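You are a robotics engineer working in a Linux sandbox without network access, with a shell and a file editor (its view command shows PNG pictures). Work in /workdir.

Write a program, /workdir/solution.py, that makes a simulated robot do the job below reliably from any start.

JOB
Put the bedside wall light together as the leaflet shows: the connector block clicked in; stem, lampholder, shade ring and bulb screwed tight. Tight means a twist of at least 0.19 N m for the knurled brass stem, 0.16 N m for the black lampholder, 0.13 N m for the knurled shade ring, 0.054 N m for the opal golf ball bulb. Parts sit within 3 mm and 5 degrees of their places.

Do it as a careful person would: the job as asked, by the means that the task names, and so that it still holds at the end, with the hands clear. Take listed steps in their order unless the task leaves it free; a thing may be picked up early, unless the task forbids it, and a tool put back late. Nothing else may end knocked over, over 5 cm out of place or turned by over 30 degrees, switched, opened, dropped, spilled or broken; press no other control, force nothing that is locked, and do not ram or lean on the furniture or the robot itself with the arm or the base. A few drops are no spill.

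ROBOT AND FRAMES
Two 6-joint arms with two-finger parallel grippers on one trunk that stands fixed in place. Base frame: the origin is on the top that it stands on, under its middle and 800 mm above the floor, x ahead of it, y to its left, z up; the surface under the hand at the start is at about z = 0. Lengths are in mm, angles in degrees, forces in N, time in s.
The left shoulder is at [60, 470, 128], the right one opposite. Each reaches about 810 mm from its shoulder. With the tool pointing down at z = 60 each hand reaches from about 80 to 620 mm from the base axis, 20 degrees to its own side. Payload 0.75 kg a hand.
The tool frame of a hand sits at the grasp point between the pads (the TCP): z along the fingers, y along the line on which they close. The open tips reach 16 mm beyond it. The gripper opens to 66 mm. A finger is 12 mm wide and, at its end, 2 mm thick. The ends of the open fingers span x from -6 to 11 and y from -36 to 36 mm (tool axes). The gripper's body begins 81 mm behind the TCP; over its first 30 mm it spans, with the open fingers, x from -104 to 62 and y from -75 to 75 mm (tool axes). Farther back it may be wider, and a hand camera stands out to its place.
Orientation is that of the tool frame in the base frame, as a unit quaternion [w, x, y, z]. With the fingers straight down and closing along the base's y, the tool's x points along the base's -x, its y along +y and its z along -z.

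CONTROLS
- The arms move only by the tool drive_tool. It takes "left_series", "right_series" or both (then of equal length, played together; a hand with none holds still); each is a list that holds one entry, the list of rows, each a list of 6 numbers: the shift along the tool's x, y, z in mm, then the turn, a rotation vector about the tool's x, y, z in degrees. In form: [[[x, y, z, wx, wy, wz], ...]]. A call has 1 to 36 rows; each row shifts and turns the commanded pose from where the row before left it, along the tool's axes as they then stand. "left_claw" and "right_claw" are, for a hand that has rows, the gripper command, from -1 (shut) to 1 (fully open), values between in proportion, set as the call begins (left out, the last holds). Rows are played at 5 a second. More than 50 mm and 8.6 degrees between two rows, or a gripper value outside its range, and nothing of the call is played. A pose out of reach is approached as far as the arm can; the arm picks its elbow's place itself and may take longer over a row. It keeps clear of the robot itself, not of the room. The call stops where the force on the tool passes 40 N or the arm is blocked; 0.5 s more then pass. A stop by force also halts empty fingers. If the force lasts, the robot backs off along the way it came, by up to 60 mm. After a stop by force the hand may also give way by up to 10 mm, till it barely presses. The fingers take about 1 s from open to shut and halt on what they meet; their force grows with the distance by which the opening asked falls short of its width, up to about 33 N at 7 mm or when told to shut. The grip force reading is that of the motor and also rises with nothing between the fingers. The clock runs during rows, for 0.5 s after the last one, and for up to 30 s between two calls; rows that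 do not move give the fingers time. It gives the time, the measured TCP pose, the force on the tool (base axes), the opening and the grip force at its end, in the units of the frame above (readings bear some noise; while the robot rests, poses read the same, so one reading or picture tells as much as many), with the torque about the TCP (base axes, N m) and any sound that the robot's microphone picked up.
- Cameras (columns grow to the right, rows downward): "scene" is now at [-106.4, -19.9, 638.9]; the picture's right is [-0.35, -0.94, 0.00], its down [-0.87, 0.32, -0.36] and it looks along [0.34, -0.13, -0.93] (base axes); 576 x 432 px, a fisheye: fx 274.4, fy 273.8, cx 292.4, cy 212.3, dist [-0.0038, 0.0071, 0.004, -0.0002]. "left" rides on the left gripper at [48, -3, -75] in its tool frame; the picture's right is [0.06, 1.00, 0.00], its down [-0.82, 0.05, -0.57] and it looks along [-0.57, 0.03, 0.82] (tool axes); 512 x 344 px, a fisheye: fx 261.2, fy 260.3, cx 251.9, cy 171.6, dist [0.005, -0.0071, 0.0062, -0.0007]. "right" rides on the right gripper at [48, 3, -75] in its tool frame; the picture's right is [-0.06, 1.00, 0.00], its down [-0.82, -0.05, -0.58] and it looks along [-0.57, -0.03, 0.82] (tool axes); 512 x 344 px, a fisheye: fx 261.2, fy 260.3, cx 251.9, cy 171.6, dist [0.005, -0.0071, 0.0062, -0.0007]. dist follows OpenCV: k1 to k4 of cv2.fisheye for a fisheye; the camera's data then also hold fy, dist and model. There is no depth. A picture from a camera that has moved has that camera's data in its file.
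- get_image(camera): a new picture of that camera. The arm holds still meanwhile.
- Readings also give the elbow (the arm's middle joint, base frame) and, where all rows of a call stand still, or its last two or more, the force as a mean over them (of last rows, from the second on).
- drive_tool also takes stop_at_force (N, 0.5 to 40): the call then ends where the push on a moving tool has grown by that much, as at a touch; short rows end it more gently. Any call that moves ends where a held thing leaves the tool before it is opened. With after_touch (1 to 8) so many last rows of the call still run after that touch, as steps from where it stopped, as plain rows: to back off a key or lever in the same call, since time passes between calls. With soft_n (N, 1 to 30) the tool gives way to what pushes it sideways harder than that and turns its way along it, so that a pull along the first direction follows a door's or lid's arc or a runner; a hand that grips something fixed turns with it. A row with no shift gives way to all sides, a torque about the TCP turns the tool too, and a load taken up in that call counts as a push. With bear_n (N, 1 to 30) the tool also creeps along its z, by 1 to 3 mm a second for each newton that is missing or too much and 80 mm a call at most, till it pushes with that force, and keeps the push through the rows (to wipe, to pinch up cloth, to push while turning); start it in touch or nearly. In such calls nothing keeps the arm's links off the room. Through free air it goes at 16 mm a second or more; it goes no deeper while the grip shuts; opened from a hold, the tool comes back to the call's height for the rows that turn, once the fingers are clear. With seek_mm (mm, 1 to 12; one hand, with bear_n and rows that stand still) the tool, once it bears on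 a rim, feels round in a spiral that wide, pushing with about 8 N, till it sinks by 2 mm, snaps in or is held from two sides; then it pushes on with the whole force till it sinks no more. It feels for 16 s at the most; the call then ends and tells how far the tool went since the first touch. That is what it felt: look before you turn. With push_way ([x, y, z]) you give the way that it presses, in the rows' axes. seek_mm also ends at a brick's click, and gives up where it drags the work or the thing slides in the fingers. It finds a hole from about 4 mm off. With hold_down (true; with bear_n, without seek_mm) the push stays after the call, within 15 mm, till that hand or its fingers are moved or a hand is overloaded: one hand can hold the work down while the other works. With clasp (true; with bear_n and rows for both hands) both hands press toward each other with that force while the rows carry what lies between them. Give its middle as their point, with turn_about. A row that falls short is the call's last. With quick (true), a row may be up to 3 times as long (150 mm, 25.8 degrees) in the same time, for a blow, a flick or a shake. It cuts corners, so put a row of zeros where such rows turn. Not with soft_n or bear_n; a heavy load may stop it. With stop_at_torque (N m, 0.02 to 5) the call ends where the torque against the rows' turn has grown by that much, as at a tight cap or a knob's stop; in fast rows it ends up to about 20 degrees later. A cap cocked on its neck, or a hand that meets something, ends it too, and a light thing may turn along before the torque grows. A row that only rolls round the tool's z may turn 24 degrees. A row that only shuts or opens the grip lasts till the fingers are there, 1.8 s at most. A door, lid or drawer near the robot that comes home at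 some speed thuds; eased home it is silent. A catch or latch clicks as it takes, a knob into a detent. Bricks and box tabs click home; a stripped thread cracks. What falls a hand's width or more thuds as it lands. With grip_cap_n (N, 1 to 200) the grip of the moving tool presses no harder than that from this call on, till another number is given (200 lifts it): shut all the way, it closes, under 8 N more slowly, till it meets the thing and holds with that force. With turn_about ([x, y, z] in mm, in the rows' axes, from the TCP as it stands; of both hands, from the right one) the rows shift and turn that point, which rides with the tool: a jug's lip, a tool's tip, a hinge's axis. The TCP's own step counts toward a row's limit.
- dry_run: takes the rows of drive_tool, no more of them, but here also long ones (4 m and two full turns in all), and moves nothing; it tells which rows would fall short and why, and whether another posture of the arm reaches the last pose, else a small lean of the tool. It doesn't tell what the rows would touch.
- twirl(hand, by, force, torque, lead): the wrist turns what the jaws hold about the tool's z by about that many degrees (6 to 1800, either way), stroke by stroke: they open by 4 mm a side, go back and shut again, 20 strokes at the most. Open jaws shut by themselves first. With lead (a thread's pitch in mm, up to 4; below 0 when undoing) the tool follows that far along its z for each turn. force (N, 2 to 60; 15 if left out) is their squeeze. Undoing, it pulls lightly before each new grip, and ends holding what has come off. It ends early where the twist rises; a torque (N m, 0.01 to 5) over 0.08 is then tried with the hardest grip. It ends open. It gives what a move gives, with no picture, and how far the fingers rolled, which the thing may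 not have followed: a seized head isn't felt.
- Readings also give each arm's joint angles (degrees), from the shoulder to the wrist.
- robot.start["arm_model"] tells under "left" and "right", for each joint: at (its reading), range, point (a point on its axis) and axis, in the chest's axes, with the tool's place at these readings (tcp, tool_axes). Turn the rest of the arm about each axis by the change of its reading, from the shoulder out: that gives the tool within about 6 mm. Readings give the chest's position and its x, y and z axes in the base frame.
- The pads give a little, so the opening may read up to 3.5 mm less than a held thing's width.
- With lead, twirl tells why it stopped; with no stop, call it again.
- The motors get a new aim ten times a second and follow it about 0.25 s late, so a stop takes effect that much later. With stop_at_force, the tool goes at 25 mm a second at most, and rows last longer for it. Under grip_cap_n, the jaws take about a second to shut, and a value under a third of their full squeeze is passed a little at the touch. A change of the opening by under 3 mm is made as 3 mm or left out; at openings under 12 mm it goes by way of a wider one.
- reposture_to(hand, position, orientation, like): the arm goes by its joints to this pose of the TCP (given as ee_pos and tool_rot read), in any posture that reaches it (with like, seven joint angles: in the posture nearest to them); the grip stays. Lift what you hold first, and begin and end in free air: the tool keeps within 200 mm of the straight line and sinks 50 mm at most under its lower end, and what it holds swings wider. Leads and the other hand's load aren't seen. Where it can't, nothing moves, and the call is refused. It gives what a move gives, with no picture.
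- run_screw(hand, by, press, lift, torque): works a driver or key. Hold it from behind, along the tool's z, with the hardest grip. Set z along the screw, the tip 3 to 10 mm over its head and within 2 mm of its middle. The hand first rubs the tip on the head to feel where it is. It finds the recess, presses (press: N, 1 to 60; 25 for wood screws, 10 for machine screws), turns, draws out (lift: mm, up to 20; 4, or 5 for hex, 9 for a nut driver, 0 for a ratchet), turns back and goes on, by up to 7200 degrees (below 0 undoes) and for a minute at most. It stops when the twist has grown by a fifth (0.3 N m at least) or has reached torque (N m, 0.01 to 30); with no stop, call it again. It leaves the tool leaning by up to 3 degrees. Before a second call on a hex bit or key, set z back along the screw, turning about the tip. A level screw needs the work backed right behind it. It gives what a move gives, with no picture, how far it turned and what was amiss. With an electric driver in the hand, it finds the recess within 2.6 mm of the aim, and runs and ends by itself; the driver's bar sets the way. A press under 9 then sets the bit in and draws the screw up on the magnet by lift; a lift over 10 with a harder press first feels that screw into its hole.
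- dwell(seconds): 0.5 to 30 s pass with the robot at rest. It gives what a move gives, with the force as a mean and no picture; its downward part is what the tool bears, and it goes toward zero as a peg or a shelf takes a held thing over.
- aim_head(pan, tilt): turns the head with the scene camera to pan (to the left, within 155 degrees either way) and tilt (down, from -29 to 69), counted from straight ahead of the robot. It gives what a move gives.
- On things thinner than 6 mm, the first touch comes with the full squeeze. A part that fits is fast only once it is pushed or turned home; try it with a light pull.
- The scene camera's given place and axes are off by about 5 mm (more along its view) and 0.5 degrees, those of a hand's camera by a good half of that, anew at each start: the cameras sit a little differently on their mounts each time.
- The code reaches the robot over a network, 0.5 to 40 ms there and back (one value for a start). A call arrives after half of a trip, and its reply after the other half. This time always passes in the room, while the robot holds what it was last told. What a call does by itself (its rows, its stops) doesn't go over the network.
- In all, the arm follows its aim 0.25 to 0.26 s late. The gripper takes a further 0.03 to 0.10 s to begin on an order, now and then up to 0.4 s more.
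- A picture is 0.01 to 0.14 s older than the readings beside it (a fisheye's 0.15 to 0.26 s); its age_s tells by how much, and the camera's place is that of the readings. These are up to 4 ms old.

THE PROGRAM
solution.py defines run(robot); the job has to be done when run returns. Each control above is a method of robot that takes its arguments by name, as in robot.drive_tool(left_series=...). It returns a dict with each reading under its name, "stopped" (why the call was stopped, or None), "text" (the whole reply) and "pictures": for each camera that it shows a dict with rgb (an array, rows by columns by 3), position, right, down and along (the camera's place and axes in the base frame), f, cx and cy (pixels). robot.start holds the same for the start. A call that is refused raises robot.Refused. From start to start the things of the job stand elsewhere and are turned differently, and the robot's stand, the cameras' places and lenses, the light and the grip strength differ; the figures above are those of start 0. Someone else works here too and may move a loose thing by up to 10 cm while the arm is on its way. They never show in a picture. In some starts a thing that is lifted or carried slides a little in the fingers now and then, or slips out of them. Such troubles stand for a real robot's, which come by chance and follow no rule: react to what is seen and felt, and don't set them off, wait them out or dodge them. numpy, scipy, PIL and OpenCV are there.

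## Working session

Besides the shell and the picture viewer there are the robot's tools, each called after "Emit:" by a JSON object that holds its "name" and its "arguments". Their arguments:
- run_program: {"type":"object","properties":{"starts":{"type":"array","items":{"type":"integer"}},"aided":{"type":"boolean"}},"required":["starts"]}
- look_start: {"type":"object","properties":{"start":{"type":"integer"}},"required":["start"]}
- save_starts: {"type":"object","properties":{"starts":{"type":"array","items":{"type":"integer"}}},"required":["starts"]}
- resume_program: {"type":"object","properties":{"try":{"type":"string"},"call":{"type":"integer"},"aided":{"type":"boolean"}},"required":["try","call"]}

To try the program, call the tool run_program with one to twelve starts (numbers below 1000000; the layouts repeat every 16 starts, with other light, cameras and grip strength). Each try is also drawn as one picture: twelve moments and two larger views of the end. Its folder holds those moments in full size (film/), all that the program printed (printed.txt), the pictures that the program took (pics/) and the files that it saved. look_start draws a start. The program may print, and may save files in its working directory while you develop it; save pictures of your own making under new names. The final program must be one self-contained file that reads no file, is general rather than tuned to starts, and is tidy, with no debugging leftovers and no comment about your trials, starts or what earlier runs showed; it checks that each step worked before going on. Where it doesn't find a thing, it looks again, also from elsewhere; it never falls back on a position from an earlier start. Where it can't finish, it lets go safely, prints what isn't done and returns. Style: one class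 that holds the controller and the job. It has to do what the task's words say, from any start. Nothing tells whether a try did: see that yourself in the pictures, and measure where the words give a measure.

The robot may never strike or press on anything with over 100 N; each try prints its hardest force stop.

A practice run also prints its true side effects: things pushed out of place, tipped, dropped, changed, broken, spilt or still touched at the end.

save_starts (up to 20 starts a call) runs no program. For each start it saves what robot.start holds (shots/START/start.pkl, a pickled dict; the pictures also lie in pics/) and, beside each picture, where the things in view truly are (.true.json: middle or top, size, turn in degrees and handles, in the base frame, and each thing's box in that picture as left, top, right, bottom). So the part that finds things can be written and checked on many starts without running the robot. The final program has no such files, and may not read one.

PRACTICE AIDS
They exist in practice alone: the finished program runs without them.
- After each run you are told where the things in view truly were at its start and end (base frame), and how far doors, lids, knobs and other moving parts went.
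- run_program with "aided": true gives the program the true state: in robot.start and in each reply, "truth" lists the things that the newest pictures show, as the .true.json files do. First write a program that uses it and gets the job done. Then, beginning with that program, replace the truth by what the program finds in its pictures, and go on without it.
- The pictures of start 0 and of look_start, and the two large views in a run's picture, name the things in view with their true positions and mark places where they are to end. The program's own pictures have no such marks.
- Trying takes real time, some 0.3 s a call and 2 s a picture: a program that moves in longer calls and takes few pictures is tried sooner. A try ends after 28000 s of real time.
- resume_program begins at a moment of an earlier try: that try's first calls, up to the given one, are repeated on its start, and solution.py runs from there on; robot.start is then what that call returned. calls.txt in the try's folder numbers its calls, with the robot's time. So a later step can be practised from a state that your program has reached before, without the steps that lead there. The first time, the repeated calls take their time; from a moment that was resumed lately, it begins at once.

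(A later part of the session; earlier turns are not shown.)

```bash
cd /workdir; cat src/a_geom.py src/b_vision.py
```

```text
from itertools import islice, product
from types import SimpleNamespace as Record

import cv2
import numpy as np
from scipy.spatial.distance import cdist
from scipy.spatial.transform import Rotation

# ---------------------------------------------------------------- geometry

UP = np.array([0., 0., 1.])


def rot(vector):
    """Rotation matrix of a rotation vector in degrees."""
    return cv2.Rodrigues(np.radians(np.asarray(vector, float)))[0]


def rot_vector(matrix):
    return Rotation.from_matrix(matrix).as_rotvec(degrees=True)


def unit(v):
    v = np.asarray(v, float)
    return v / (np.linalg.norm(v, axis=-1, keepdims=True) + 1e-12)


def pose(p=(0, 0, 0), R=np.eye(3)):
    T = np.eye(4)
    T[:3, :3], T[:3, 3] = R, p
    return T


def shift(x=0., y=0., z=0.):
    return pose((x, y, z))


def turn(x=0., y=0., z=0.):
    return pose(R=rot((x, y, z)))


def twist(v):
    """Pose of a six-vector: a shift and a rotation vector."""
    return pose(v[:3], rot(v[3:6]))


def untwist(T):
    return np.r_[T[:3, 3], rot_vector(T[:3, :3])]


def inv(T):
    return pose(-T[:3, :3].T @ T[:3, 3], T[:3, :3].T)


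def apply(T, points):
    return np.asarray(points, float) @ T[:3, :3].T + T[:3, 3]


def nearest_rotation(M):
    u, _, v = np.linalg.svd(M)
    return u @ v


def wrap(angle, period=360.):
    return (angle + period / 2) % period - period / 2


def heading(v):
    return np.degrees(np.arctan2(v[1], v[0]))


def angle_between(a, b):
    return np.degrees(np.arccos(np.clip(unit(a) @ unit(b), -1, 1)))


def swing(a, b):
    """The least rotation that takes direction a to direction b."""
    axis = np.cross(a, b)
    if np.linalg.norm(axis) < 1e-9:
        axis = np.cross(a, (0.6, 0.8, 0.))
    return rot(unit(axis) * angle_between(a, b))


# ------------------------------------------------------------------ solids

# How an edge shows: weights of the fall, from inside to outside, of the
# brightness, the redness and the yellowness, and of any step in brightness.
OAK = (0., 1.6, .6, 0.)
STEEL = (0., -1.6, -.6, 0.)
BRASS = (0., 0., 1., .25)
BLACK = (-1., 2., 0., 0.)
METAL = (0., .5, 0., .6)
HOLE = (0., 0., -1., .25)
WHITE = (1., 0., 0., 0.)
ORANGE = (0., 1., .4, 0.)
LEVER = (1., -1., 0., 0.)
MAT = (-.4, -2., -1., 0.)
CREASE = (0., 0., 0., 1.)
NONE = (0., 0., 0., 0.)


def edge_rows(points, tangents, outward, look):
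    """A row for each point of an edge: its place, tangent, outward direction and look."""
    rows = np.empty((len(points), 13))
    rows[:, :3], rows[:, 3:6], rows[:, 6:9], rows[:, 9:] = points, tangents, outward, look
    return rows


def move_edges(T, edges):
    R = T[:3, :3].T
    return np.hstack([edges[:, :3] @ R + T[:3, 3], edges[:, 3:6] @ R, edges[:, 6:9] @ R, edges[:, 9:]])


def box(low, high, look=NONE, crease=NONE, step=4., fillet=0.):
    """A box between two corners, its edges rounded by the fillet."""
    low, high = np.array(low, float), np.array(high, float)
    middle, half = (low + high) / 2, (high - low) / 2

    def distance(p):
        over = np.abs(p - middle) - half + fillet
        return np.linalg.norm(np.maximum(over, 0), axis=-1) + np.minimum(over.max(-1), 0) - fillet

    def contains(p):
        return np.all(np.abs(p - middle) < half - .15 - .35 * fillet, -1)

    def edges(eye):
        rows, axes, ends = [np.zeros((0, 13))], np.eye(3), {-1: low + fillet, 1: high - fillet}
        for (i, j, k), a, b in product(((0, 1, 2), (1, 2, 0), (2, 0, 1)), (-1, 1), (-1, 1)):
            faces = int(a * (eye[j] - ends[a][j]) > 0) + int(b * (eye[k] - ends[b][k]) > 0)
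            shows = (NONE, look, crease)[faces]
            if any(shows):
                run = np.linspace(ends[-1][i], ends[1][i], int(2 * (half[i] - fillet) / step + .01) + 2)
                foot, out = ends[a][j] * axes[j] + ends[b][k] * axes[k], a * axes[j] + b * axes[k]
                side = unit((eye - foot)[k] * axes[j] - (eye - foot)[j] * axes[k])
                foot = foot + fillet * (side * np.sign(side @ out) if faces == 1 else unit(out))
                rows.append(edge_rows(run[1:-1, None] * axes[i] + foot, axes[i], out, shows))
        return np.vstack(rows)

    def skin(spacing):
        grid = np.stack(np.meshgrid(*(np.linspace(a, b, int((b - a) / spacing) + 2) for a, b in zip(low, high))), -1)
        return grid[np.any((grid == low) | (grid == high), -1)]

    return Record(middle=middle, radius=np.linalg.norm(half), distance=distance, contains=contains, edges=edges, skin=skin)


def lathed(outline, look=NONE, crease=NONE, step=3., rims=None):
    """A body turned about z from an outline of (radius, z), anticlockwise.

    rims may give a corner of the outline its own looks, as an outer edge and as a crease.
    """
    outline = np.array(outline, float)
    sides = np.roll(outline, -1, 0) - outline
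    normals = unit(sides)[:, ::-1] * (1, -1)
    low, (width, top) = outline[:, 1].min(), outline.max(0)
    grid = np.zeros((int(10 * (top - low)) + 11, int(10 * width) + 6), np.uint8)
    cv2.fillPoly(grid, [np.rint(10 * (outline - (0, low - .5))).astype(np.int32)], 1)
    grid = cv2.erode(grid, np.ones((5, 5), np.uint8)) > 0

    def distance(p):
        flat = np.stack([np.hypot(p[..., 0], p[..., 1]), p[..., 2]], -1)[..., None, :] - outline
        run = np.clip(np.sum(flat * sides, -1) / np.sum(sides ** 2, -1), 0, 1)
        return np.linalg.norm(flat - run[..., None] * sides, axis=-1).min(-1) * np.where(contains(p), -1, 1)

    def contains(p):
        row = np.clip(10 * (p[..., 2] - low + .5), 0, grid.shape[0] - 1).astype(int)
        column = np.minimum(10 * np.hypot(p[..., 0], p[..., 1]), grid.shape[1] - 1).astype(int)
        return grid[row, column]

    def edges(eye):
        rows = []
        away, bearing = np.hypot(eye[0], eye[1]) + 1e-6, np.arctan2(eye[1], eye[0])
        for i, (r, z) in enumerate(outline):
            n0, n1, side = normals[i - 1], normals[i], sides[i]
            if r > 0:
                a = np.linspace(0, 2 * np.pi, max(12, int(2 * np.pi * r / step)), endpoint=False)
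                out = np.c_[np.cos(a), np.sin(a), 0 * a]
                faces = sum((n[0] * (out @ eye - r) + n[1] * (eye[2] - z) > 0).astype(int) for n in (n0, n1))
                convex, n = n0[0] * n1[1] - n0[1] * n1[0] > 0, n0 + n1
                looks = (rims or {}).get(i, (look if convex else NONE, crease if n0 @ n1 < .8 else NONE))
                rows.append(edge_rows(r * out + z * UP, out[:, [1, 0, 2]] * (-1, 1, 0), n[0] * out + n[1] * UP,
                                      np.array((NONE,) + looks)[faces]))
            cosine = (r - n1[1] / n1[0] * (eye[2] - z)) / away if n1[0] > .1 else 2
            for way in (-1, 1) if abs(cosine) < 1 else ():
                a = bearing + way * np.arccos(cosine)
                frame = np.array([[np.cos(a), np.sin(a), 0], UP])
                run = np.linspace(0, 1, int(np.linalg.norm(side) / step + .01) + 2)[1:-1, None]
                rows.append(edge_rows((outline[i] + run * side) @ frame, unit(side) @ frame, n1 @ frame, look))
        rows = np.vstack(rows)
        rows = rows[np.any(rows[:, 9:], 1)]
        beside = rows[:, :3] + .8 * unit(rows[:, 6:9])
        behind = beside[:, None] + unit(beside - eye)[:, None] * np.arange(1, 45, 1.5)[:, None]
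        return rows[~(np.all(rows[:, 9:] == look, 1) & contains(behind).any(1))]

    def skin(spacing):
        return np.array([(r * np.cos(a), r * np.sin(a), z) for corner, side in zip(outline, sides)
                         for r, z in np.linspace(corner, corner + side, int(np.linalg.norm(side) / spacing) + 1, False)
                         for a in np.linspace(0, 2 * np.pi, 4 * int(1.6 * r / spacing) + 4, False)])

    return Record(middle=np.array([0, 0, (low + top) / 2]), radius=np.hypot(width, (top - low) / 2),
                  distance=distance, contains=contains, edges=edges, skin=skin)


def in_sight(points, bodies):
    """Which points the camera sees past the bodies, each given as (solids, pose in the camera's frame)."""
    seen = np.ones(len(points), bool)
    rays, far = unit(points), np.linalg.norm(points, axis=1)
    spread = np.linspace(0, 1, 70) ** 1.5
    for solids, T in bodies:
        for solid in solids:
            middle = apply(T, solid.middle)
            closest = rays @ middle
            half = np.sqrt(np.clip(solid.radius ** 2 - middle @ middle + closest ** 2, 0, None))
            near, end = np.maximum(closest - half, 0), np.minimum(closest + half, far - .5)
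            test = np.flatnonzero(seen & (end > near))
            if len(test):
                depth = end[test, None] - spread * (end - near)[test, None]
                seen[test] = ~solid.contains(apply(inv(T), rays[test, None] * depth[..., None])).any(1)
    return seen


# ---------------------------------------------------------------- pictures

def develop(data):
    """A fisheye picture with its lens, split into brightness, redness and yellowness."""
    axes = np.array([data['right'], data['down'], data['along']], float).T
    rgb = cv2.GaussianBlur(data['rgb'].astype(np.float32), (0, 0), .6)
    r, g, b = cv2.split(np.log(cv2.GaussianBlur(rgb, (0, 0), .5) + 10))
    return Record(focal=np.array([data['f'], data['fy']]), centre=np.array([data['cx'], data['cy']]),
                  dist=np.array(data['dist']), given=pose(data['position'], nearest_rotation(axes)),
                  rgb=rgb, tones=np.dstack([(r + g + b) / 3, r - g, g - b]),
                  size=np.array(r.shape[::-1]), hidden=np.zeros(r.shape, np.uint8))


def stretch(picture, angle):
    a, k = angle * angle, picture.dist
    return 1 + a * (k[0] + a * (k[1] + a * (k[2] + a * k[3])))


def project(picture, points):
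    """Pixels of points that are given in the camera's frame."""
    radius = np.hypot(points[..., 0], points[..., 1]) + 1e-9
    angle = np.minimum(np.arctan2(radius, points[..., 2]), 1.6)
    scale = angle * stretch(picture, angle) / radius
    return points[..., :2] * scale[..., None] * picture.focal + picture.centre


def rays_of(picture, pixels):
    m = (np.asarray(pixels, float) - picture.centre) / picture.focal
    angle = radius = np.hypot(m[..., 0], m[..., 1]) + 1e-9
    for _ in range(5):
        angle = radius / stretch(picture, angle)
    return np.concatenate([m * (np.sin(angle) / radius)[..., None], np.cos(angle)[..., None]], -1)


def sample(image, pixels):
    grid = pixels.reshape(len(pixels), -1, 2).astype(np.float32)
    values = cv2.remap(image, grid, None, cv2.INTER_LINEAR, borderMode=cv2.BORDER_REPLICATE)
    return values.reshape(pixels.shape[:-1] + image.shape[2:])


def shown(picture, pixels):
    """Which pixels lie in the picture and are not hidden by the robot."""
    inside = np.all((pixels > 3) & (pixels < picture.size - 4), -1)
    inside &= np.linalg.norm((pixels - picture.centre) / picture.focal, axis=-1) < 1.03
    at = np.clip(np.rint(pixels).astype(int), 0, picture.size - 1)
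    return inside & (picture.hidden[at[..., 1], at[..., 0]] == 0)


def marks(picture, edges):
    """Pixels and outward normals of edges that are given in the camera's frame."""
    at = project(picture, edges[:, :3])
    normal = unit(project(picture, edges[:, :3] + .1 * edges[:, 3:6]) - at)[:, ::-1] * (1, -1)
    outward = project(picture, edges[:, :3] + .1 * edges[:, 6:9]) - at
    return at, normal * np.where(np.sum(normal * outward, 1) < 0, -1, 1)[:, None]


def profiles(image, at, normal, steps):
    along = normal[:, ::-1] * (1, -1)
    line = at[:, None] + steps[None, :, None] * normal[:, None]
    return sum(sample(image, line + side * along[:, None]) for side in (-1.3, 0, 1.3)) / 3


def response(fall, look):
    return np.sum(fall * look[..., :3], -1) + np.abs(fall[..., 0]) * look[..., 3]


def find_edges(picture, at, normal, look, reach):
    """How far along each normal its edge lies, and how clearly it shows."""
    steps = np.arange(-reach - 1.5, reach + 1.75, .5)
    tones = profiles(picture.tones, at, normal, steps)
    strength = response(tones[:, :-4] - tones[:, 4:], look[:, None])
    steps, before, here, after = steps[3:-3], strength[:, :-2], strength[:, 1:-1], strength[:, 2:]
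    peaks = np.where((here >= before) & (here > after), here, 0)
    best = np.argmax(np.sqrt(np.clip(peaks, 0, .5)) * np.exp(-.5 * (steps / reach) ** 2), 1)
    pick = np.arange(len(at)), best
    bend = np.minimum(before[pick] - 2 * here[pick] + after[pick], -1e-6)
    offset = steps[best] + np.clip(.25 * (before[pick] - after[pick]) / bend, -.5, .5)
    steps = np.arange(-2.5, 2.75, .5)
    colours = profiles(picture.rgb, at + offset[:, None] * normal, normal, steps)
    slope = np.sum(np.diff(colours, axis=1) * unit(colours[:, -1] - colours[:, 0])[:, None], -1)
    slope = np.clip(slope, 0, None) ** 2 + 1e-6
    offset += np.clip(slope @ (steps[1:] - .25) / slope.sum(1), -1, 1)
    return offset, np.clip((peaks[pick] - .03) / .12, 0, 1)


def visible_edges(picture, solids, T, others=()):
    """The edges of a body that show in the picture, in the body's frame; T is its pose in the camera's."""
    edges = np.vstack([solid.edges(inv(T)[:3, 3]) for solid in solids])
    edges = edges[shown(picture, project(picture, apply(T, edges[:, :3])))]
    return edges[in_sight(apply(T, edges[:, :3]), [(solids, T)] + list(others))]


def fit_edges(sights, spread, reaches=(8, 5, 3, 2, 2), x=None):
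    """Fits bodies to the edges in pictures.

    A sight is (picture, solids, place, others): place(x) is the pose of the solids in the
    camera's frame and others are the bodies that may hide them.  The unknowns x are
    expected near zero, within spread.  Support counts the points that lie on an edge.
    """
    spread = np.asarray(spread, float)
    x = np.zeros(len(spread)) if x is None else np.array(x, float)
    for reach in reaches:
        slopes, offsets, weights = [np.zeros((0, len(x)))], [np.zeros(0)], [np.zeros(0)]
        for picture, solids, place, others in sights:
            T = place(x)
            edges = visible_edges(picture, solids, T, others)
            if len(edges):
                at, normal = marks(picture, move_edges(T, edges))
                offset, clear = find_edges(picture, at, normal, edges[:, 9:], reach)
                nudged = np.array([apply(place(x + d), edges[:, :3]) for d in .01 * np.eye(len(x))])
                slopes.append(100 * np.sum((project(picture, nudged) - at) * normal, -1).T)
                offsets.append(offset)
                weights.append(clear)
        A, b, clear = np.vstack(slopes), np.concatenate(offsets), np.concatenate(weights)
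        step = np.zeros(len(x))
        for width in reach * np.array([1., .7, .5, .4, .4, .4]):
            w = clear / (1 + ((b - A @ step) / width) ** 2) ** 2
            evidence = A.T @ (A * w[:, None])
            step = np.linalg.solve(evidence + np.diag(spread ** -2.), A.T @ (w * b) - x / spread ** 2)
        x = x + step
    support = np.sum(clear * np.exp(-.5 * ((b - A @ step) / .8) ** 2))
    return Record(x=x, evidence=evidence, support=support, count=len(b), share=support / max(len(b), 1))


def edge_scores(picture, edges, poses, blur=1.5):
    """How well a body's edges lie on the picture's at each of several poses close to each other."""
    normal = marks(picture, move_edges(poses[len(poses) // 2], edges))[1]
    at = project(picture, np.einsum('kij,nj->kni', poses[:, :3, :3], edges[:, :3]) + poses[:, None, :3, 3])
    tones = cv2.GaussianBlur(picture.tones, (0, 0), blur)
    fall = sample(tones, at - 1.5 * blur * normal) - sample(tones, at + 1.5 * blur * normal)
    return np.mean(np.tanh(response(fall, edges[:, 9:]) / .3) * shown(picture, at), 1)
```

```bash
cd /workdir; cat src/c_arm.py src/d_shapes.py src/e_room.py
```

```text
# -------------------------------------------------------------------- arms

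JOINTS = [0, 1, 3, 4, 5, 6]

# What the readings of an arm leave out: its joints' offsets, its camera's place on the
# hand, its base's place at the bench, and the flex of its shoulder and elbow.
FAULTS = np.array([.5, .5, .8, 2.5, 2.5, 4., 3., 3., 3., .3, .3, .3, 8., 8., 3., .4, .4, 1., .5, .7])


def read_pose(reading, hand):
    w, x, y, z = reading[hand + '_tool_rot']
    return pose(reading[hand + '_ee_pos'], Rotation.from_quat([x, y, z, w]).as_matrix())


def make_arm(start, hand):
    """The measures of an arm: a waist, a shoulder, an elbow and a wrist of three joints."""
    model = start['arm_model'][hand]
    at, points = np.array(model['at'])[JOINTS], np.array(model['point'])[JOINTS]
    upper = points[2] - points[1]
    sense = np.sign(model['axis'][0][2])
    outward = rot((0, 0, sense * at[0]))[:, 0]
    tool = read_pose(start, hand)
    arm = Record(hand=hand, side=np.sign(points[1, 1]), sense=sense, limits=np.array(model['range'])[JOINTS],
                 shoulder=points[1] + start['chest position'], upper=np.linalg.norm(upper),
                 crank=np.degrees(np.arctan2(upper @ outward, upper[2])) - at[1],
                 fore=np.linalg.norm(points[4] - points[2]), length=np.linalg.norm(model['tcp'] - points[4]),
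                 mount=inv(tool) @ develop(start['pictures'][hand]).given, base=np.eye(4),
                 faults=0 * FAULTS, doubt=np.diag(FAULTS ** 2), prior=(0 * FAULTS, np.diag(FAULTS ** -2)),
                 command=np.array(start[hand + '_joint angles'])[JOINTS], sightings=[], sighted=False,
                 parked=False, held=None, grip=None, width=0.)
    arm.home = backward(arm, pose((0, 280 * arm.side, 235), rot((0, 0, -107 * arm.side)) @ DOWN))
    return arm


def forward(arm, q):
    """The tool's pose at these joint angles, and the places of the elbow and the wrist."""
    waist = rot((0, 0, arm.sense * q[0]))
    elbow = arm.shoulder + arm.upper * waist @ rot((0, q[1] + arm.crank, 0))[:, 2]
    fore = waist @ rot((0, q[1] + q[2], 0))
    wrist = elbow + arm.fore * fore[:, 2]
    R = fore @ rot((0, 0, arm.sense * q[3])) @ rot((0, q[4], 0)) @ rot((0, 0, arm.sense * q[5]))
    return pose(wrist + arm.length * R[:, 2], R), elbow, wrist


def backward(arm, T):
    """The joint angles for a pose of the tool, elbow up; the arm stretches toward what it can't reach."""
    wrist = T[:3, 3] - arm.length * T[:3, 2] - arm.shoulder
    span = np.linalg.norm(wrist)
    bend = np.arccos(np.clip((span ** 2 - arm.upper ** 2 - arm.fore ** 2) / (2 * arm.upper * arm.fore), -1, 1))
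    lean = np.arctan2(np.hypot(wrist[0], wrist[1]), wrist[2])
    lean -= np.arctan2(arm.fore * np.sin(bend), arm.upper + arm.fore * np.cos(bend))
    R = (rot((0, 0, heading(wrist))) @ rot((0, np.degrees(lean + bend), 0))).T @ T[:3, :3]
    return np.array([arm.sense * heading(wrist), np.degrees(lean) - arm.crank, np.degrees(bend) + arm.crank,
                     arm.sense * heading(R[:, 2]), np.degrees(np.arccos(np.clip(R[2, 2], -1, 1))),
                     arm.sense * heading((-R[2, 0], R[2, 1]))])


def slack(arm, q):
    """By how many degrees a posture keeps off the joints' limits and the arm's singular postures."""
    return min(np.min(q - arm.limits[:, 0]), np.min(arm.limits[:, 1] - q), q[2] - 24, q[4] - 14, 150 - q[2])


def joint_slopes(arm, q):
    T = inv(forward(arm, q)[0])
    return np.array([untwist(T @ forward(arm, q + d)[0]) for d in .01 * np.eye(6)]).T * 100


def read_joints(arm, reading):
    """The joint angles, from both of the rounded readings that tell them."""
    q = np.array(reading[arm.hand + '_joint angles'])[JOINTS]
    weights = np.array([8, 8, 8, 15, 15, 15])
    A = np.vstack([joint_slopes(arm, q) * weights[:, None], 20 * np.eye(6)])
    miss = untwist(inv(forward(arm, q)[0]) @ read_pose(reading, arm.hand))
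    return q + np.linalg.lstsq(A, np.r_[miss * weights, np.zeros(6)], rcond=None)[0]


def burden(arm, q):
    """The weight's torque on the shoulder and on the elbow, each about 1 with the arm well out."""
    upper, fore = np.sin(np.radians([q[1] + arm.crank, q[1] + q[2]]))
    return .75 * upper + .48 * fore, fore


def joint_faults(arm, q, faults):
    return faults[:6] + np.r_[0, faults[18:] * (np.array(burden(arm, q)) - .9), 0, 0, 0]


def true_tool(arm, q, faults=None):
    """Where the tool truly is, in the bench's frame, when the motors read q."""
    faults = arm.faults if faults is None else faults
    return twist(faults[12:18]) @ arm.base @ forward(arm, q + joint_faults(arm, q, faults))[0]


def true_mount(arm, faults=None):
    return arm.mount @ twist((arm.faults if faults is None else faults)[6:12])


def motor_angles(arm, T):
    """What the motors read when the tool truly is at T in the bench's frame."""
    q = backward(arm, inv(twist(arm.faults[12:18]) @ arm.base) @ T)
    return q - joint_faults(arm, q, arm.faults)


def camera_slopes(arm, q):
    """The hand camera's pose, and how it changes with each of the arm's faults."""
    poses = [true_tool(arm, q, f) @ true_mount(arm, f)
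             for f in arm.faults + np.vstack([0 * FAULTS, .01 * np.eye(len(FAULTS))])]
    change = inv(poses[0]) @ np.array(poses[1:])
    return poses[0], 100 * np.vstack([change[:, :3, 3].T, np.degrees(change[:, [2, 0, 1], [1, 2, 0]]).T])


def calibrate(arm):
    """Fits the arm's faults to what its pictures have shown of the lamp."""
    for _ in range(2):
        normal, pull = arm.prior[1], arm.prior[1] @ arm.prior[0]
        for sighting in arm.sightings:
            camera, slopes = camera_slopes(arm, sighting.q)
            normal = normal + slopes.T @ sighting.weight @ slopes
            pull = pull + slopes.T @ sighting.weight @ (untwist(inv(camera) @ sighting.camera) + slopes @ arm.faults)
        arm.doubt = np.linalg.inv(normal)
        arm.faults = arm.doubt @ pull


def loosen(arm, by):
    """Allows for the lamp having been pushed by some millimetres since the arm last saw it."""
    play = np.zeros(len(FAULTS))
    play[[12, 13, 17]] = by, by, .4 * by
    arm.doubt = arm.doubt + np.diag(play ** 2)
    arm.prior, arm.sightings, arm.sighted = (arm.faults, np.linalg.inv(arm.doubt)), [], False


def blurred(weight, scatter):
    """The weight of a measurement that has this scatter besides."""
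    return np.linalg.solve(np.eye(6) + weight * np.square(scatter), weight)


def lag(arm, q, ways):
    """By how much each joint trails its command when it has last turned these ways."""
    shoulder, elbow = burden(arm, q)
    sag = np.array([0, 1.2 * shoulder, .25 * elbow, 0, 0, 0])
    friction = np.array([.18, .45 + .6 * abs(shoulder), .35, .15, .15, .2])
    return sag - friction * ways


def play_of(arm, q, command):
    """How hard each joint is pulled against its friction, from -1 to 1."""
    rest = lag(arm, q, 0)
    return np.clip((q - command - rest) / (lag(arm, q, 1) - rest), -1, 1)


def paced(arm, path, speed, ease=True):
    """Joint angles for each row along a path; at speed 1 a row is 30 mm or 5.4 degrees long."""
    fine = [path[0]]
    for a, b in zip(path, path[1:]):
        fine += list(np.linspace(a, b, int(np.abs(b - a).max() / 2) + 2)[1:])
    tools = [forward(arm, q)[0] for q in fine]
    steps = np.array([untwist(inv(a) @ b) for a, b in zip(tools, tools[1:])])
    lengths = np.max([np.linalg.norm(steps[:, :3], axis=1) / 30, np.linalg.norm(steps[:, 3:], axis=1) / 5.4,
                      np.abs(np.diff(fine, axis=0)).max(1) / 7], axis=0)
    run = np.r_[0, np.cumsum(lengths / speed + 1e-9)]
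    rows = np.ones(int(run[-1]) + 1)
    if ease and run[-1] > .3:
        rows = np.r_[.4, np.ones(int(run[-1])), .5, .2]
    at = np.cumsum(rows) / rows.sum() * run[-1]
    return list(np.array([np.interp(at, run, column) for column in np.transpose(fine)]).T)


def line(arm, a, b):
    """Joint angles along the straight way between two true poses of the tool."""
    change = untwist(inv(a) @ b)
    count = int(max(np.linalg.norm(change[:3]) / 12, np.linalg.norm(change[3:]) / 5)) + 1
    return [motor_angles(arm, a @ twist(change * (i + 1) / count)) for i in range(count)]


# ------------------------------------------------------------------- bench

# The bench's frame has its origin on the table under the middle of the pattress.
MAT_TOP, PLATE_TOP, NIPPLE_TOP, COVER_TOP = 12., 32.1, 67.5, 56.
BOARD = box((-140, -360, 0), (140, 360, MAT_TOP), MAT, step=10)
PATTRESS = box((-45.5, -80.5, MAT_TOP), (45.5, 80.5, 32), OAK, fillet=6.5)
PLATE = box((-23.5, -54.9, 31.5), (23.5, 54.9, PLATE_TOP), STEEL, step=3)
NIPPLE = lathed([(0, 32), (4.3, 32), (4.3, 51), (4.75, 51.5), (4.75, NIPPLE_TOP), (0, NIPPLE_TOP)], BRASS, step=2)
BENCH = [BOARD, PATTRESS, PLATE, NIPPLE]
CLIPS = (20.5, 47.9)
DOWN = np.diag([-1., 1., -1.])

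# The corner blocks round the pattress, and the wooden stand for the bulb.
FIXTURES = [box((x, y, MAT_TOP), (x + 37, y + 37, 23)) for x in (-56, 19) for y in (-91, 54)]
FIXTURES.append(box((37, -343, MAT_TOP), (63, -317, 28), fillet=5))


# ------------------------------------------------------------------- parts

# A colour has the look of its outline, and limits: sums that it keeps positive, with weights
# for the brightness, the redness and the yellowness beyond the mat's, and a constant.
BRASSY = Record(look=BRASS, limits=[(0, -9, 10, -1.2), (0, 15, 0, -.6)])
INKY = Record(look=BLACK, limits=[(-5, 0, 0, -2), (0, 0, -10, 2), (0, 16, 0, .8)])
MILKY = Record(look=WHITE, limits=[(8, -22, 0, -.7), (6, 0, 0, -.6), (0, 40, 0, -1)])
RUDDY = Record(look=ORANGE, limits=[(4, 16, -4.8, -4.1)])


def pinches(width, heights, tilts, spin=0., point=(2, 0, 10), cost=0.):
    """Holds across a part's middle: from above at tilt 0, else tilted about the line of the jaws.

    The point of the tool's frame comes to lie on the part's axis at each of the heights.
    """
    return [Record(tool=shift(z=height) @ turn(z=spin) @ turn(y=tilt) @ pose(R=DOWN) @ inv(pose(point)),
                   width=width, tilt=abs(tilt), cost=cost + abs(tilt) / 15 + rank + (tilt < 0))
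            for rank, height in enumerate(heights) for tilt in sorted({t * way for t in tilts for way in (-1, 1)})]


def make_part(name, colour, solids, seat, entry, holds, rests, odd=(), thread=None, spare=(), spins=24, squeeze=200):
    """A part's own frame has its origin in the middle of its foot, and z upward when it is fitted.

    entry is how far above its seat it first meets the lamp. Its holds serve to fit it, and
    the spare ones only to move it about. It mostly lies in its rests, seldom in the odd ones.
    """
    skin = np.vstack([solid.skin(max(1.1, solids[0].radius / 32)) for solid in solids])
    coarse = np.vstack([solid.skin(11) for solid in solids])
    middle = UP * skin[:, 2].max() / 2
    return Record(name=name, colour=colour, solids=solids, seat=seat, entry=entry, holds=holds, rests=rests,
                  odd=list(odd), thread=thread, spare=list(spare), squeeze=squeeze, round=spins > 2,
                  spins=[turn(z=360 * i / spins) for i in range(spins)], skin=skin, middle=middle,
                  radius=np.linalg.norm(skin - middle, axis=1).max(), balls=np.c_[coarse, np.zeros(len(coarse))],
                  pose=None, leads=[], fitted=False)


def make_thread(pitch, tight, width, height, squeeze, depth=10):
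    """A thread, the twist at which it is tight, and the hold along its axis that turns it."""
    return Record(pitch=pitch, tight=tight, squeeze=squeeze, hold=pinches(width, [height], [0], point=(0, 0, depth))[0])


def make_parts():
    """The parts in the leaflet's order."""
    level, steep, over = (0, 15, 30, 45, 60), (15, 30, 40, 50, 60, 70), (90, 105, 120, 135, 150)
    arc = np.radians(np.arange(-15, 90, 15))
    globe = [(0, 19), (7.2, 19), (11, 24), (13.6, 30), (15.9, 36), (19.2, 42),
             *zip(22.6 * np.cos(arc), 54 + 22.6 * np.sin(arc)), (0, 76.6)]
    rim = [Record(tool=shift(61, 0, 20.5) @ turn(y=tilt) @ turn(z=side) @ pose(R=DOWN) @ shift(-3, 0, -14),
                  width=3, tilt=tilt, cost=(60 - tilt) / 2) for tilt in (58, 55, 52) for side in (-90, 90)]
    stem, holder = make_thread(1.5, .19, 24.5, 24, 15), make_thread(1.5, .16, 27, 36, 14)
    ring, bulb = make_thread(3, .13, 43, 12, 8), make_thread(2.8, .054, 45, 54, 4, depth=4)
    levers = [box((x - 2.2, -7.1, 13.4), (x + 2.2, 7.1, 14.1), LEVER, step=2.5) for x in (-7, 0, 7)]
    return [
        make_part('connector block', RUDDY, [box((-12, -9, 0), (12, 9, 13.7), ORANGE, step=2)] + levers,
                  shift(0, np.mean(CLIPS), PLATE_TOP) @ turn(z=90), 4, pinches(18, (10.5, 12), level[:3]),
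                  [(0, 0)], [(90, 0), (0, 90), (180, 0)], spins=2,
                  spare=pinches(18, (10,), (45, 60)) + pinches(24, (11,), level, 90)
                  + pinches(18, (7,), (60,) + over, point=(2, 0, 13), cost=2)
                  + pinches(24, (7,), (60,) + over, 90, point=(2, 0, 13), cost=2)),
        make_part('brass cover', BRASSY,
                  [box((-59.8, -28, 0), (59.8, 28, 26), BRASS),
                   lathed([(0, 25), (5.2, 25), (5.2, 26), (0, 26)], step=2, rims={2: (HOLE, HOLE)})],
                  shift(z=COVER_TOP - 26) @ turn(z=90), 12.5, pinches(56, (16,), level), [(0, 0)], spins=2),
        make_part('stem', BRASSY,
                  [lathed([(0, 0), (12.1, 0), (12.1, 39.5), (4.15, 39.5), (4.15, 55), (0, 55)], BRASS, step=2)],
                  shift(z=COVER_TOP), 11.5, [stem.hold], [(0, 0), (0, 90)], [], stem,
                  pinches(24.5, (24,), steep) + pinches(24.5, (20, 30, 10), over[:2], cost=2)),
        make_part('cup', BRASSY,
                  [lathed([(5.8, .5), (21.7, .5), (21.7, 16), (18.9, 16), (18.9, 3), (5.8, 3)], BRASS, step=2,
                          rims={3: (CREASE, CREASE)})],
                  shift(z=96), 15, pinches(44, (10.5, 12.5), level), [(0, 0)], [(0, 180), (0, 90)],
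                  spare=pinches(44, (6,), over)),
        make_part('lampholder', INKY,
                  [lathed([(0, 0), (14.5, 0), (14.5, 17.8), (19.5, 17.8), (19.5, 21.1), (13.3, 21.1), (13.3, 50),
                           (0, 50)], BLACK, step=2)],
                  shift(z=99), 12, [holder.hold], [(0, 0), (0, 102)], [(0, 75), (0, 180)], holder,
                  pinches(27, (34, 38), steep) + pinches(39, (19.5,), (50, 60, 70) + over, cost=4)),
        make_part('shade', MILKY,
                  [lathed([(15.4, 0), (24, 0), (70, 23), (68.1, 24.5), (24, 2), (15.4, 2)],
                          rims={3: (WHITE, WHITE), 5: (WHITE, WHITE)})],
                  shift(z=120), 29, rim, [(0, 0)]),
        make_part('shade ring', INKY,
                  [lathed([(14.4, 1), (21.6, 1), (21.6, 12.9), (14.4, 12.9)], BLACK, step=2, rims={3: (BLACK, CREASE)})],
                  shift(z=122), 27, [ring.hold], [(0, 0), (0, 30)], [(0, 90)], ring, pinches(43, (10, 12), level)),
        make_part('bulb', MILKY,
                  [lathed(globe, WHITE, step=2), lathed([(0, 0), (3.3, 0), (6.3, 3), (6.3, 19), (0, 19)], METAL, step=2)],
                  shift(z=131), 18, [bulb.hold] + pinches(45, (54,), (15, 30, 45, 55, 65, 75, 85), point=(2, 0, 5)),
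                  [(0, 73), (0, 60), (0, 92)], [], bulb, pinches(45, (54,), over[:2], point=(2, 0, 5)), squeeze=20)]


def resting(part, rest, yaw, x, y, ground):
    """The part's pose when it lies in one of its rests with its middle over x, y."""
    T = shift(x, y) @ turn(z=yaw) @ turn(*rest) @ shift(*-part.middle)
    return shift(z=ground - np.min(part.skin @ T[2, :3]) - T[2, 3]) @ T


def nudged(part, T, x):
    """The pose T, shifted and turned about the part's middle along the outer frame's axes."""
    middle = apply(T, part.middle)
    return pose(middle + x[:3], rot(x[3:6])) @ shift(*-middle) @ T


def squared(part, T):
    """The same pose of a round part, spun so that its y lies level."""
    return T @ turn(z=heading(-T[2, :2])) if part.round and abs(T[2, 2]) < .995 else T


def tilt_of(T):
    return angle_between(T[:3, 2], UP)


# -------------------------------------------------------------------- room

# Sections of a finger: z, its span in x, and its span in y beyond half the opening.
FINGER = np.array([[17, -1.5, 9, 0, 2], [-20, -16, 17, 3, 16], [-50, -27, 27, 5, 26], [-62, -29, 29, 6, 26],
                   [-72, -25, 25, 6, 26], [-80, -17, 17, 6, 26], [-95, -17, 17, 6, 26]])


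def finger_points(opening, levels, across=3, through=2):
    """Points of both fingers in the tool's frame, by side and level."""
    sections = np.array([np.interp(-np.array(levels), -FINGER[:, 0], column) for column in FINGER.T]).T
    return np.array([[[(x, side * (opening / 2 + y), z) for x in np.linspace(x0, x1, across)
                       for y in np.linspace(y0, y1, through)] for z, x0, x1, y0, y1 in sections] for side in (-1, 1)])


# Balls (x, y, z, radius) round the gripper's rail, its cameras and the wrist.
HAND = np.array([(x, y, z, 5) for x in (-24, 0, 24) for y in np.linspace(-70, 70, 9) for z in (-86, -106)]
                + [(48, 0, -84, 14), (-50, 0, -132, 15), (-92, 0, -120, 26), (-82, 0, -138, 26),
                   (0, 0, -125, 32), (0, 0, -165, 34), (0, 0, -200, 38)])


def hand_balls(opening):
    fingers = finger_points(opening, (16.5, 10, 3, -5, -14, -24, -36, -50, -62, -74)).reshape(-1, 3)
    return np.vstack([np.c_[fingers, np.zeros(len(fingers))], HAND])


def move_balls(T, balls):
    return np.c_[apply(T, balls[:, :3]), balls[:, 3]]


def arm_balls(arm, q, hand):
    """Balls round the whole arm, in the bench's frame; hand holds those that ride with the tool."""
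    tool, elbow, wrist = forward(arm, q + joint_faults(arm, q, arm.faults))
    links = np.vstack([np.linspace(wrist, elbow, 7)[1:], np.linspace(elbow, arm.shoulder, 5)[1:]])
    return move_balls(twist(arm.faults[12:18]) @ arm.base, np.vstack([move_balls(tool, hand), np.c_[links, [38] * 10]]))


def gap(balls, bodies, enough=40.):
    """The least distance between balls and bodies, or enough where it is more."""
    for solids, T in bodies:
        local = apply(inv(T), balls[:, :3])
        for solid in solids:
            near = np.linalg.norm(local - solid.middle, axis=1) - balls[:, 3] < solid.radius + enough
            if near.any():
                enough = min(enough, np.min(solid.distance(local[near]) - balls[near, 3]))
    return enough


def cluster(balls):
    """A solid that is made of balls."""
    middle = balls[:, :3].mean(0)
    return Record(middle=middle, radius=np.max(np.linalg.norm(balls[:, :3] - middle, axis=1) + balls[:, 3]),
                  distance=lambda p: np.min(cdist(p, balls[:, :3]) - balls[:, 3], 1))


# The space round the kit's board that the arms keep out of: the table, the tools beyond
# the board's far side and ends, and the leaflet that leans there.
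KEEP_OUT = [([box((-900, -900, -60), (900, 900, 0)),
              box((148, -385, 0), (400, -255, 32)), box((180, -365, 0), (400, -275, 420)),
              box((150, 240, 0), (400, 700, 260)), box((20, 385, 170), (160, 455, 245)),
              box((-20, 480, 0), (160, 700, 110)), box((-120, -760, 0), (400, -570, 190))], np.eye(4)),
            ([box((0, -250, 0), (200, 250, 340))], shift(140) @ turn(y=36))]
MAST = [lathed([(0, 0), (62, 0), (62, 110), (45, 140), (45, 700), (0, 700)])]

# How far a hand stays back before a grasp, how much wider than a part it opens, how high it
# lifts a part, and how far over the lamp it brings one.
BACK, GAPE, LIFT, HOVER = 45., 16., 30., 14.

# The offsets at which a part is tried in turn till it goes in.
PECKS = [(0, 0), (0, 0)] + [(r * np.cos(a), r * np.sin(a)) for r, count in ((1.2, 5), (2.4, 7))
                            for a in np.arange(count) * 4 * np.pi / count]

# A stroke of the wrist in degrees, the wrist's own friction in N m, and its stiffness per degree.
STROKE, ROLL_FRICTION, ROLL_STIFFNESS = 330., .04, .11

# How far a loose part may be from a first guess of its pose, in mm and degrees.
LOOSELY = (5, 5, 5, 7, 7, 10)
```

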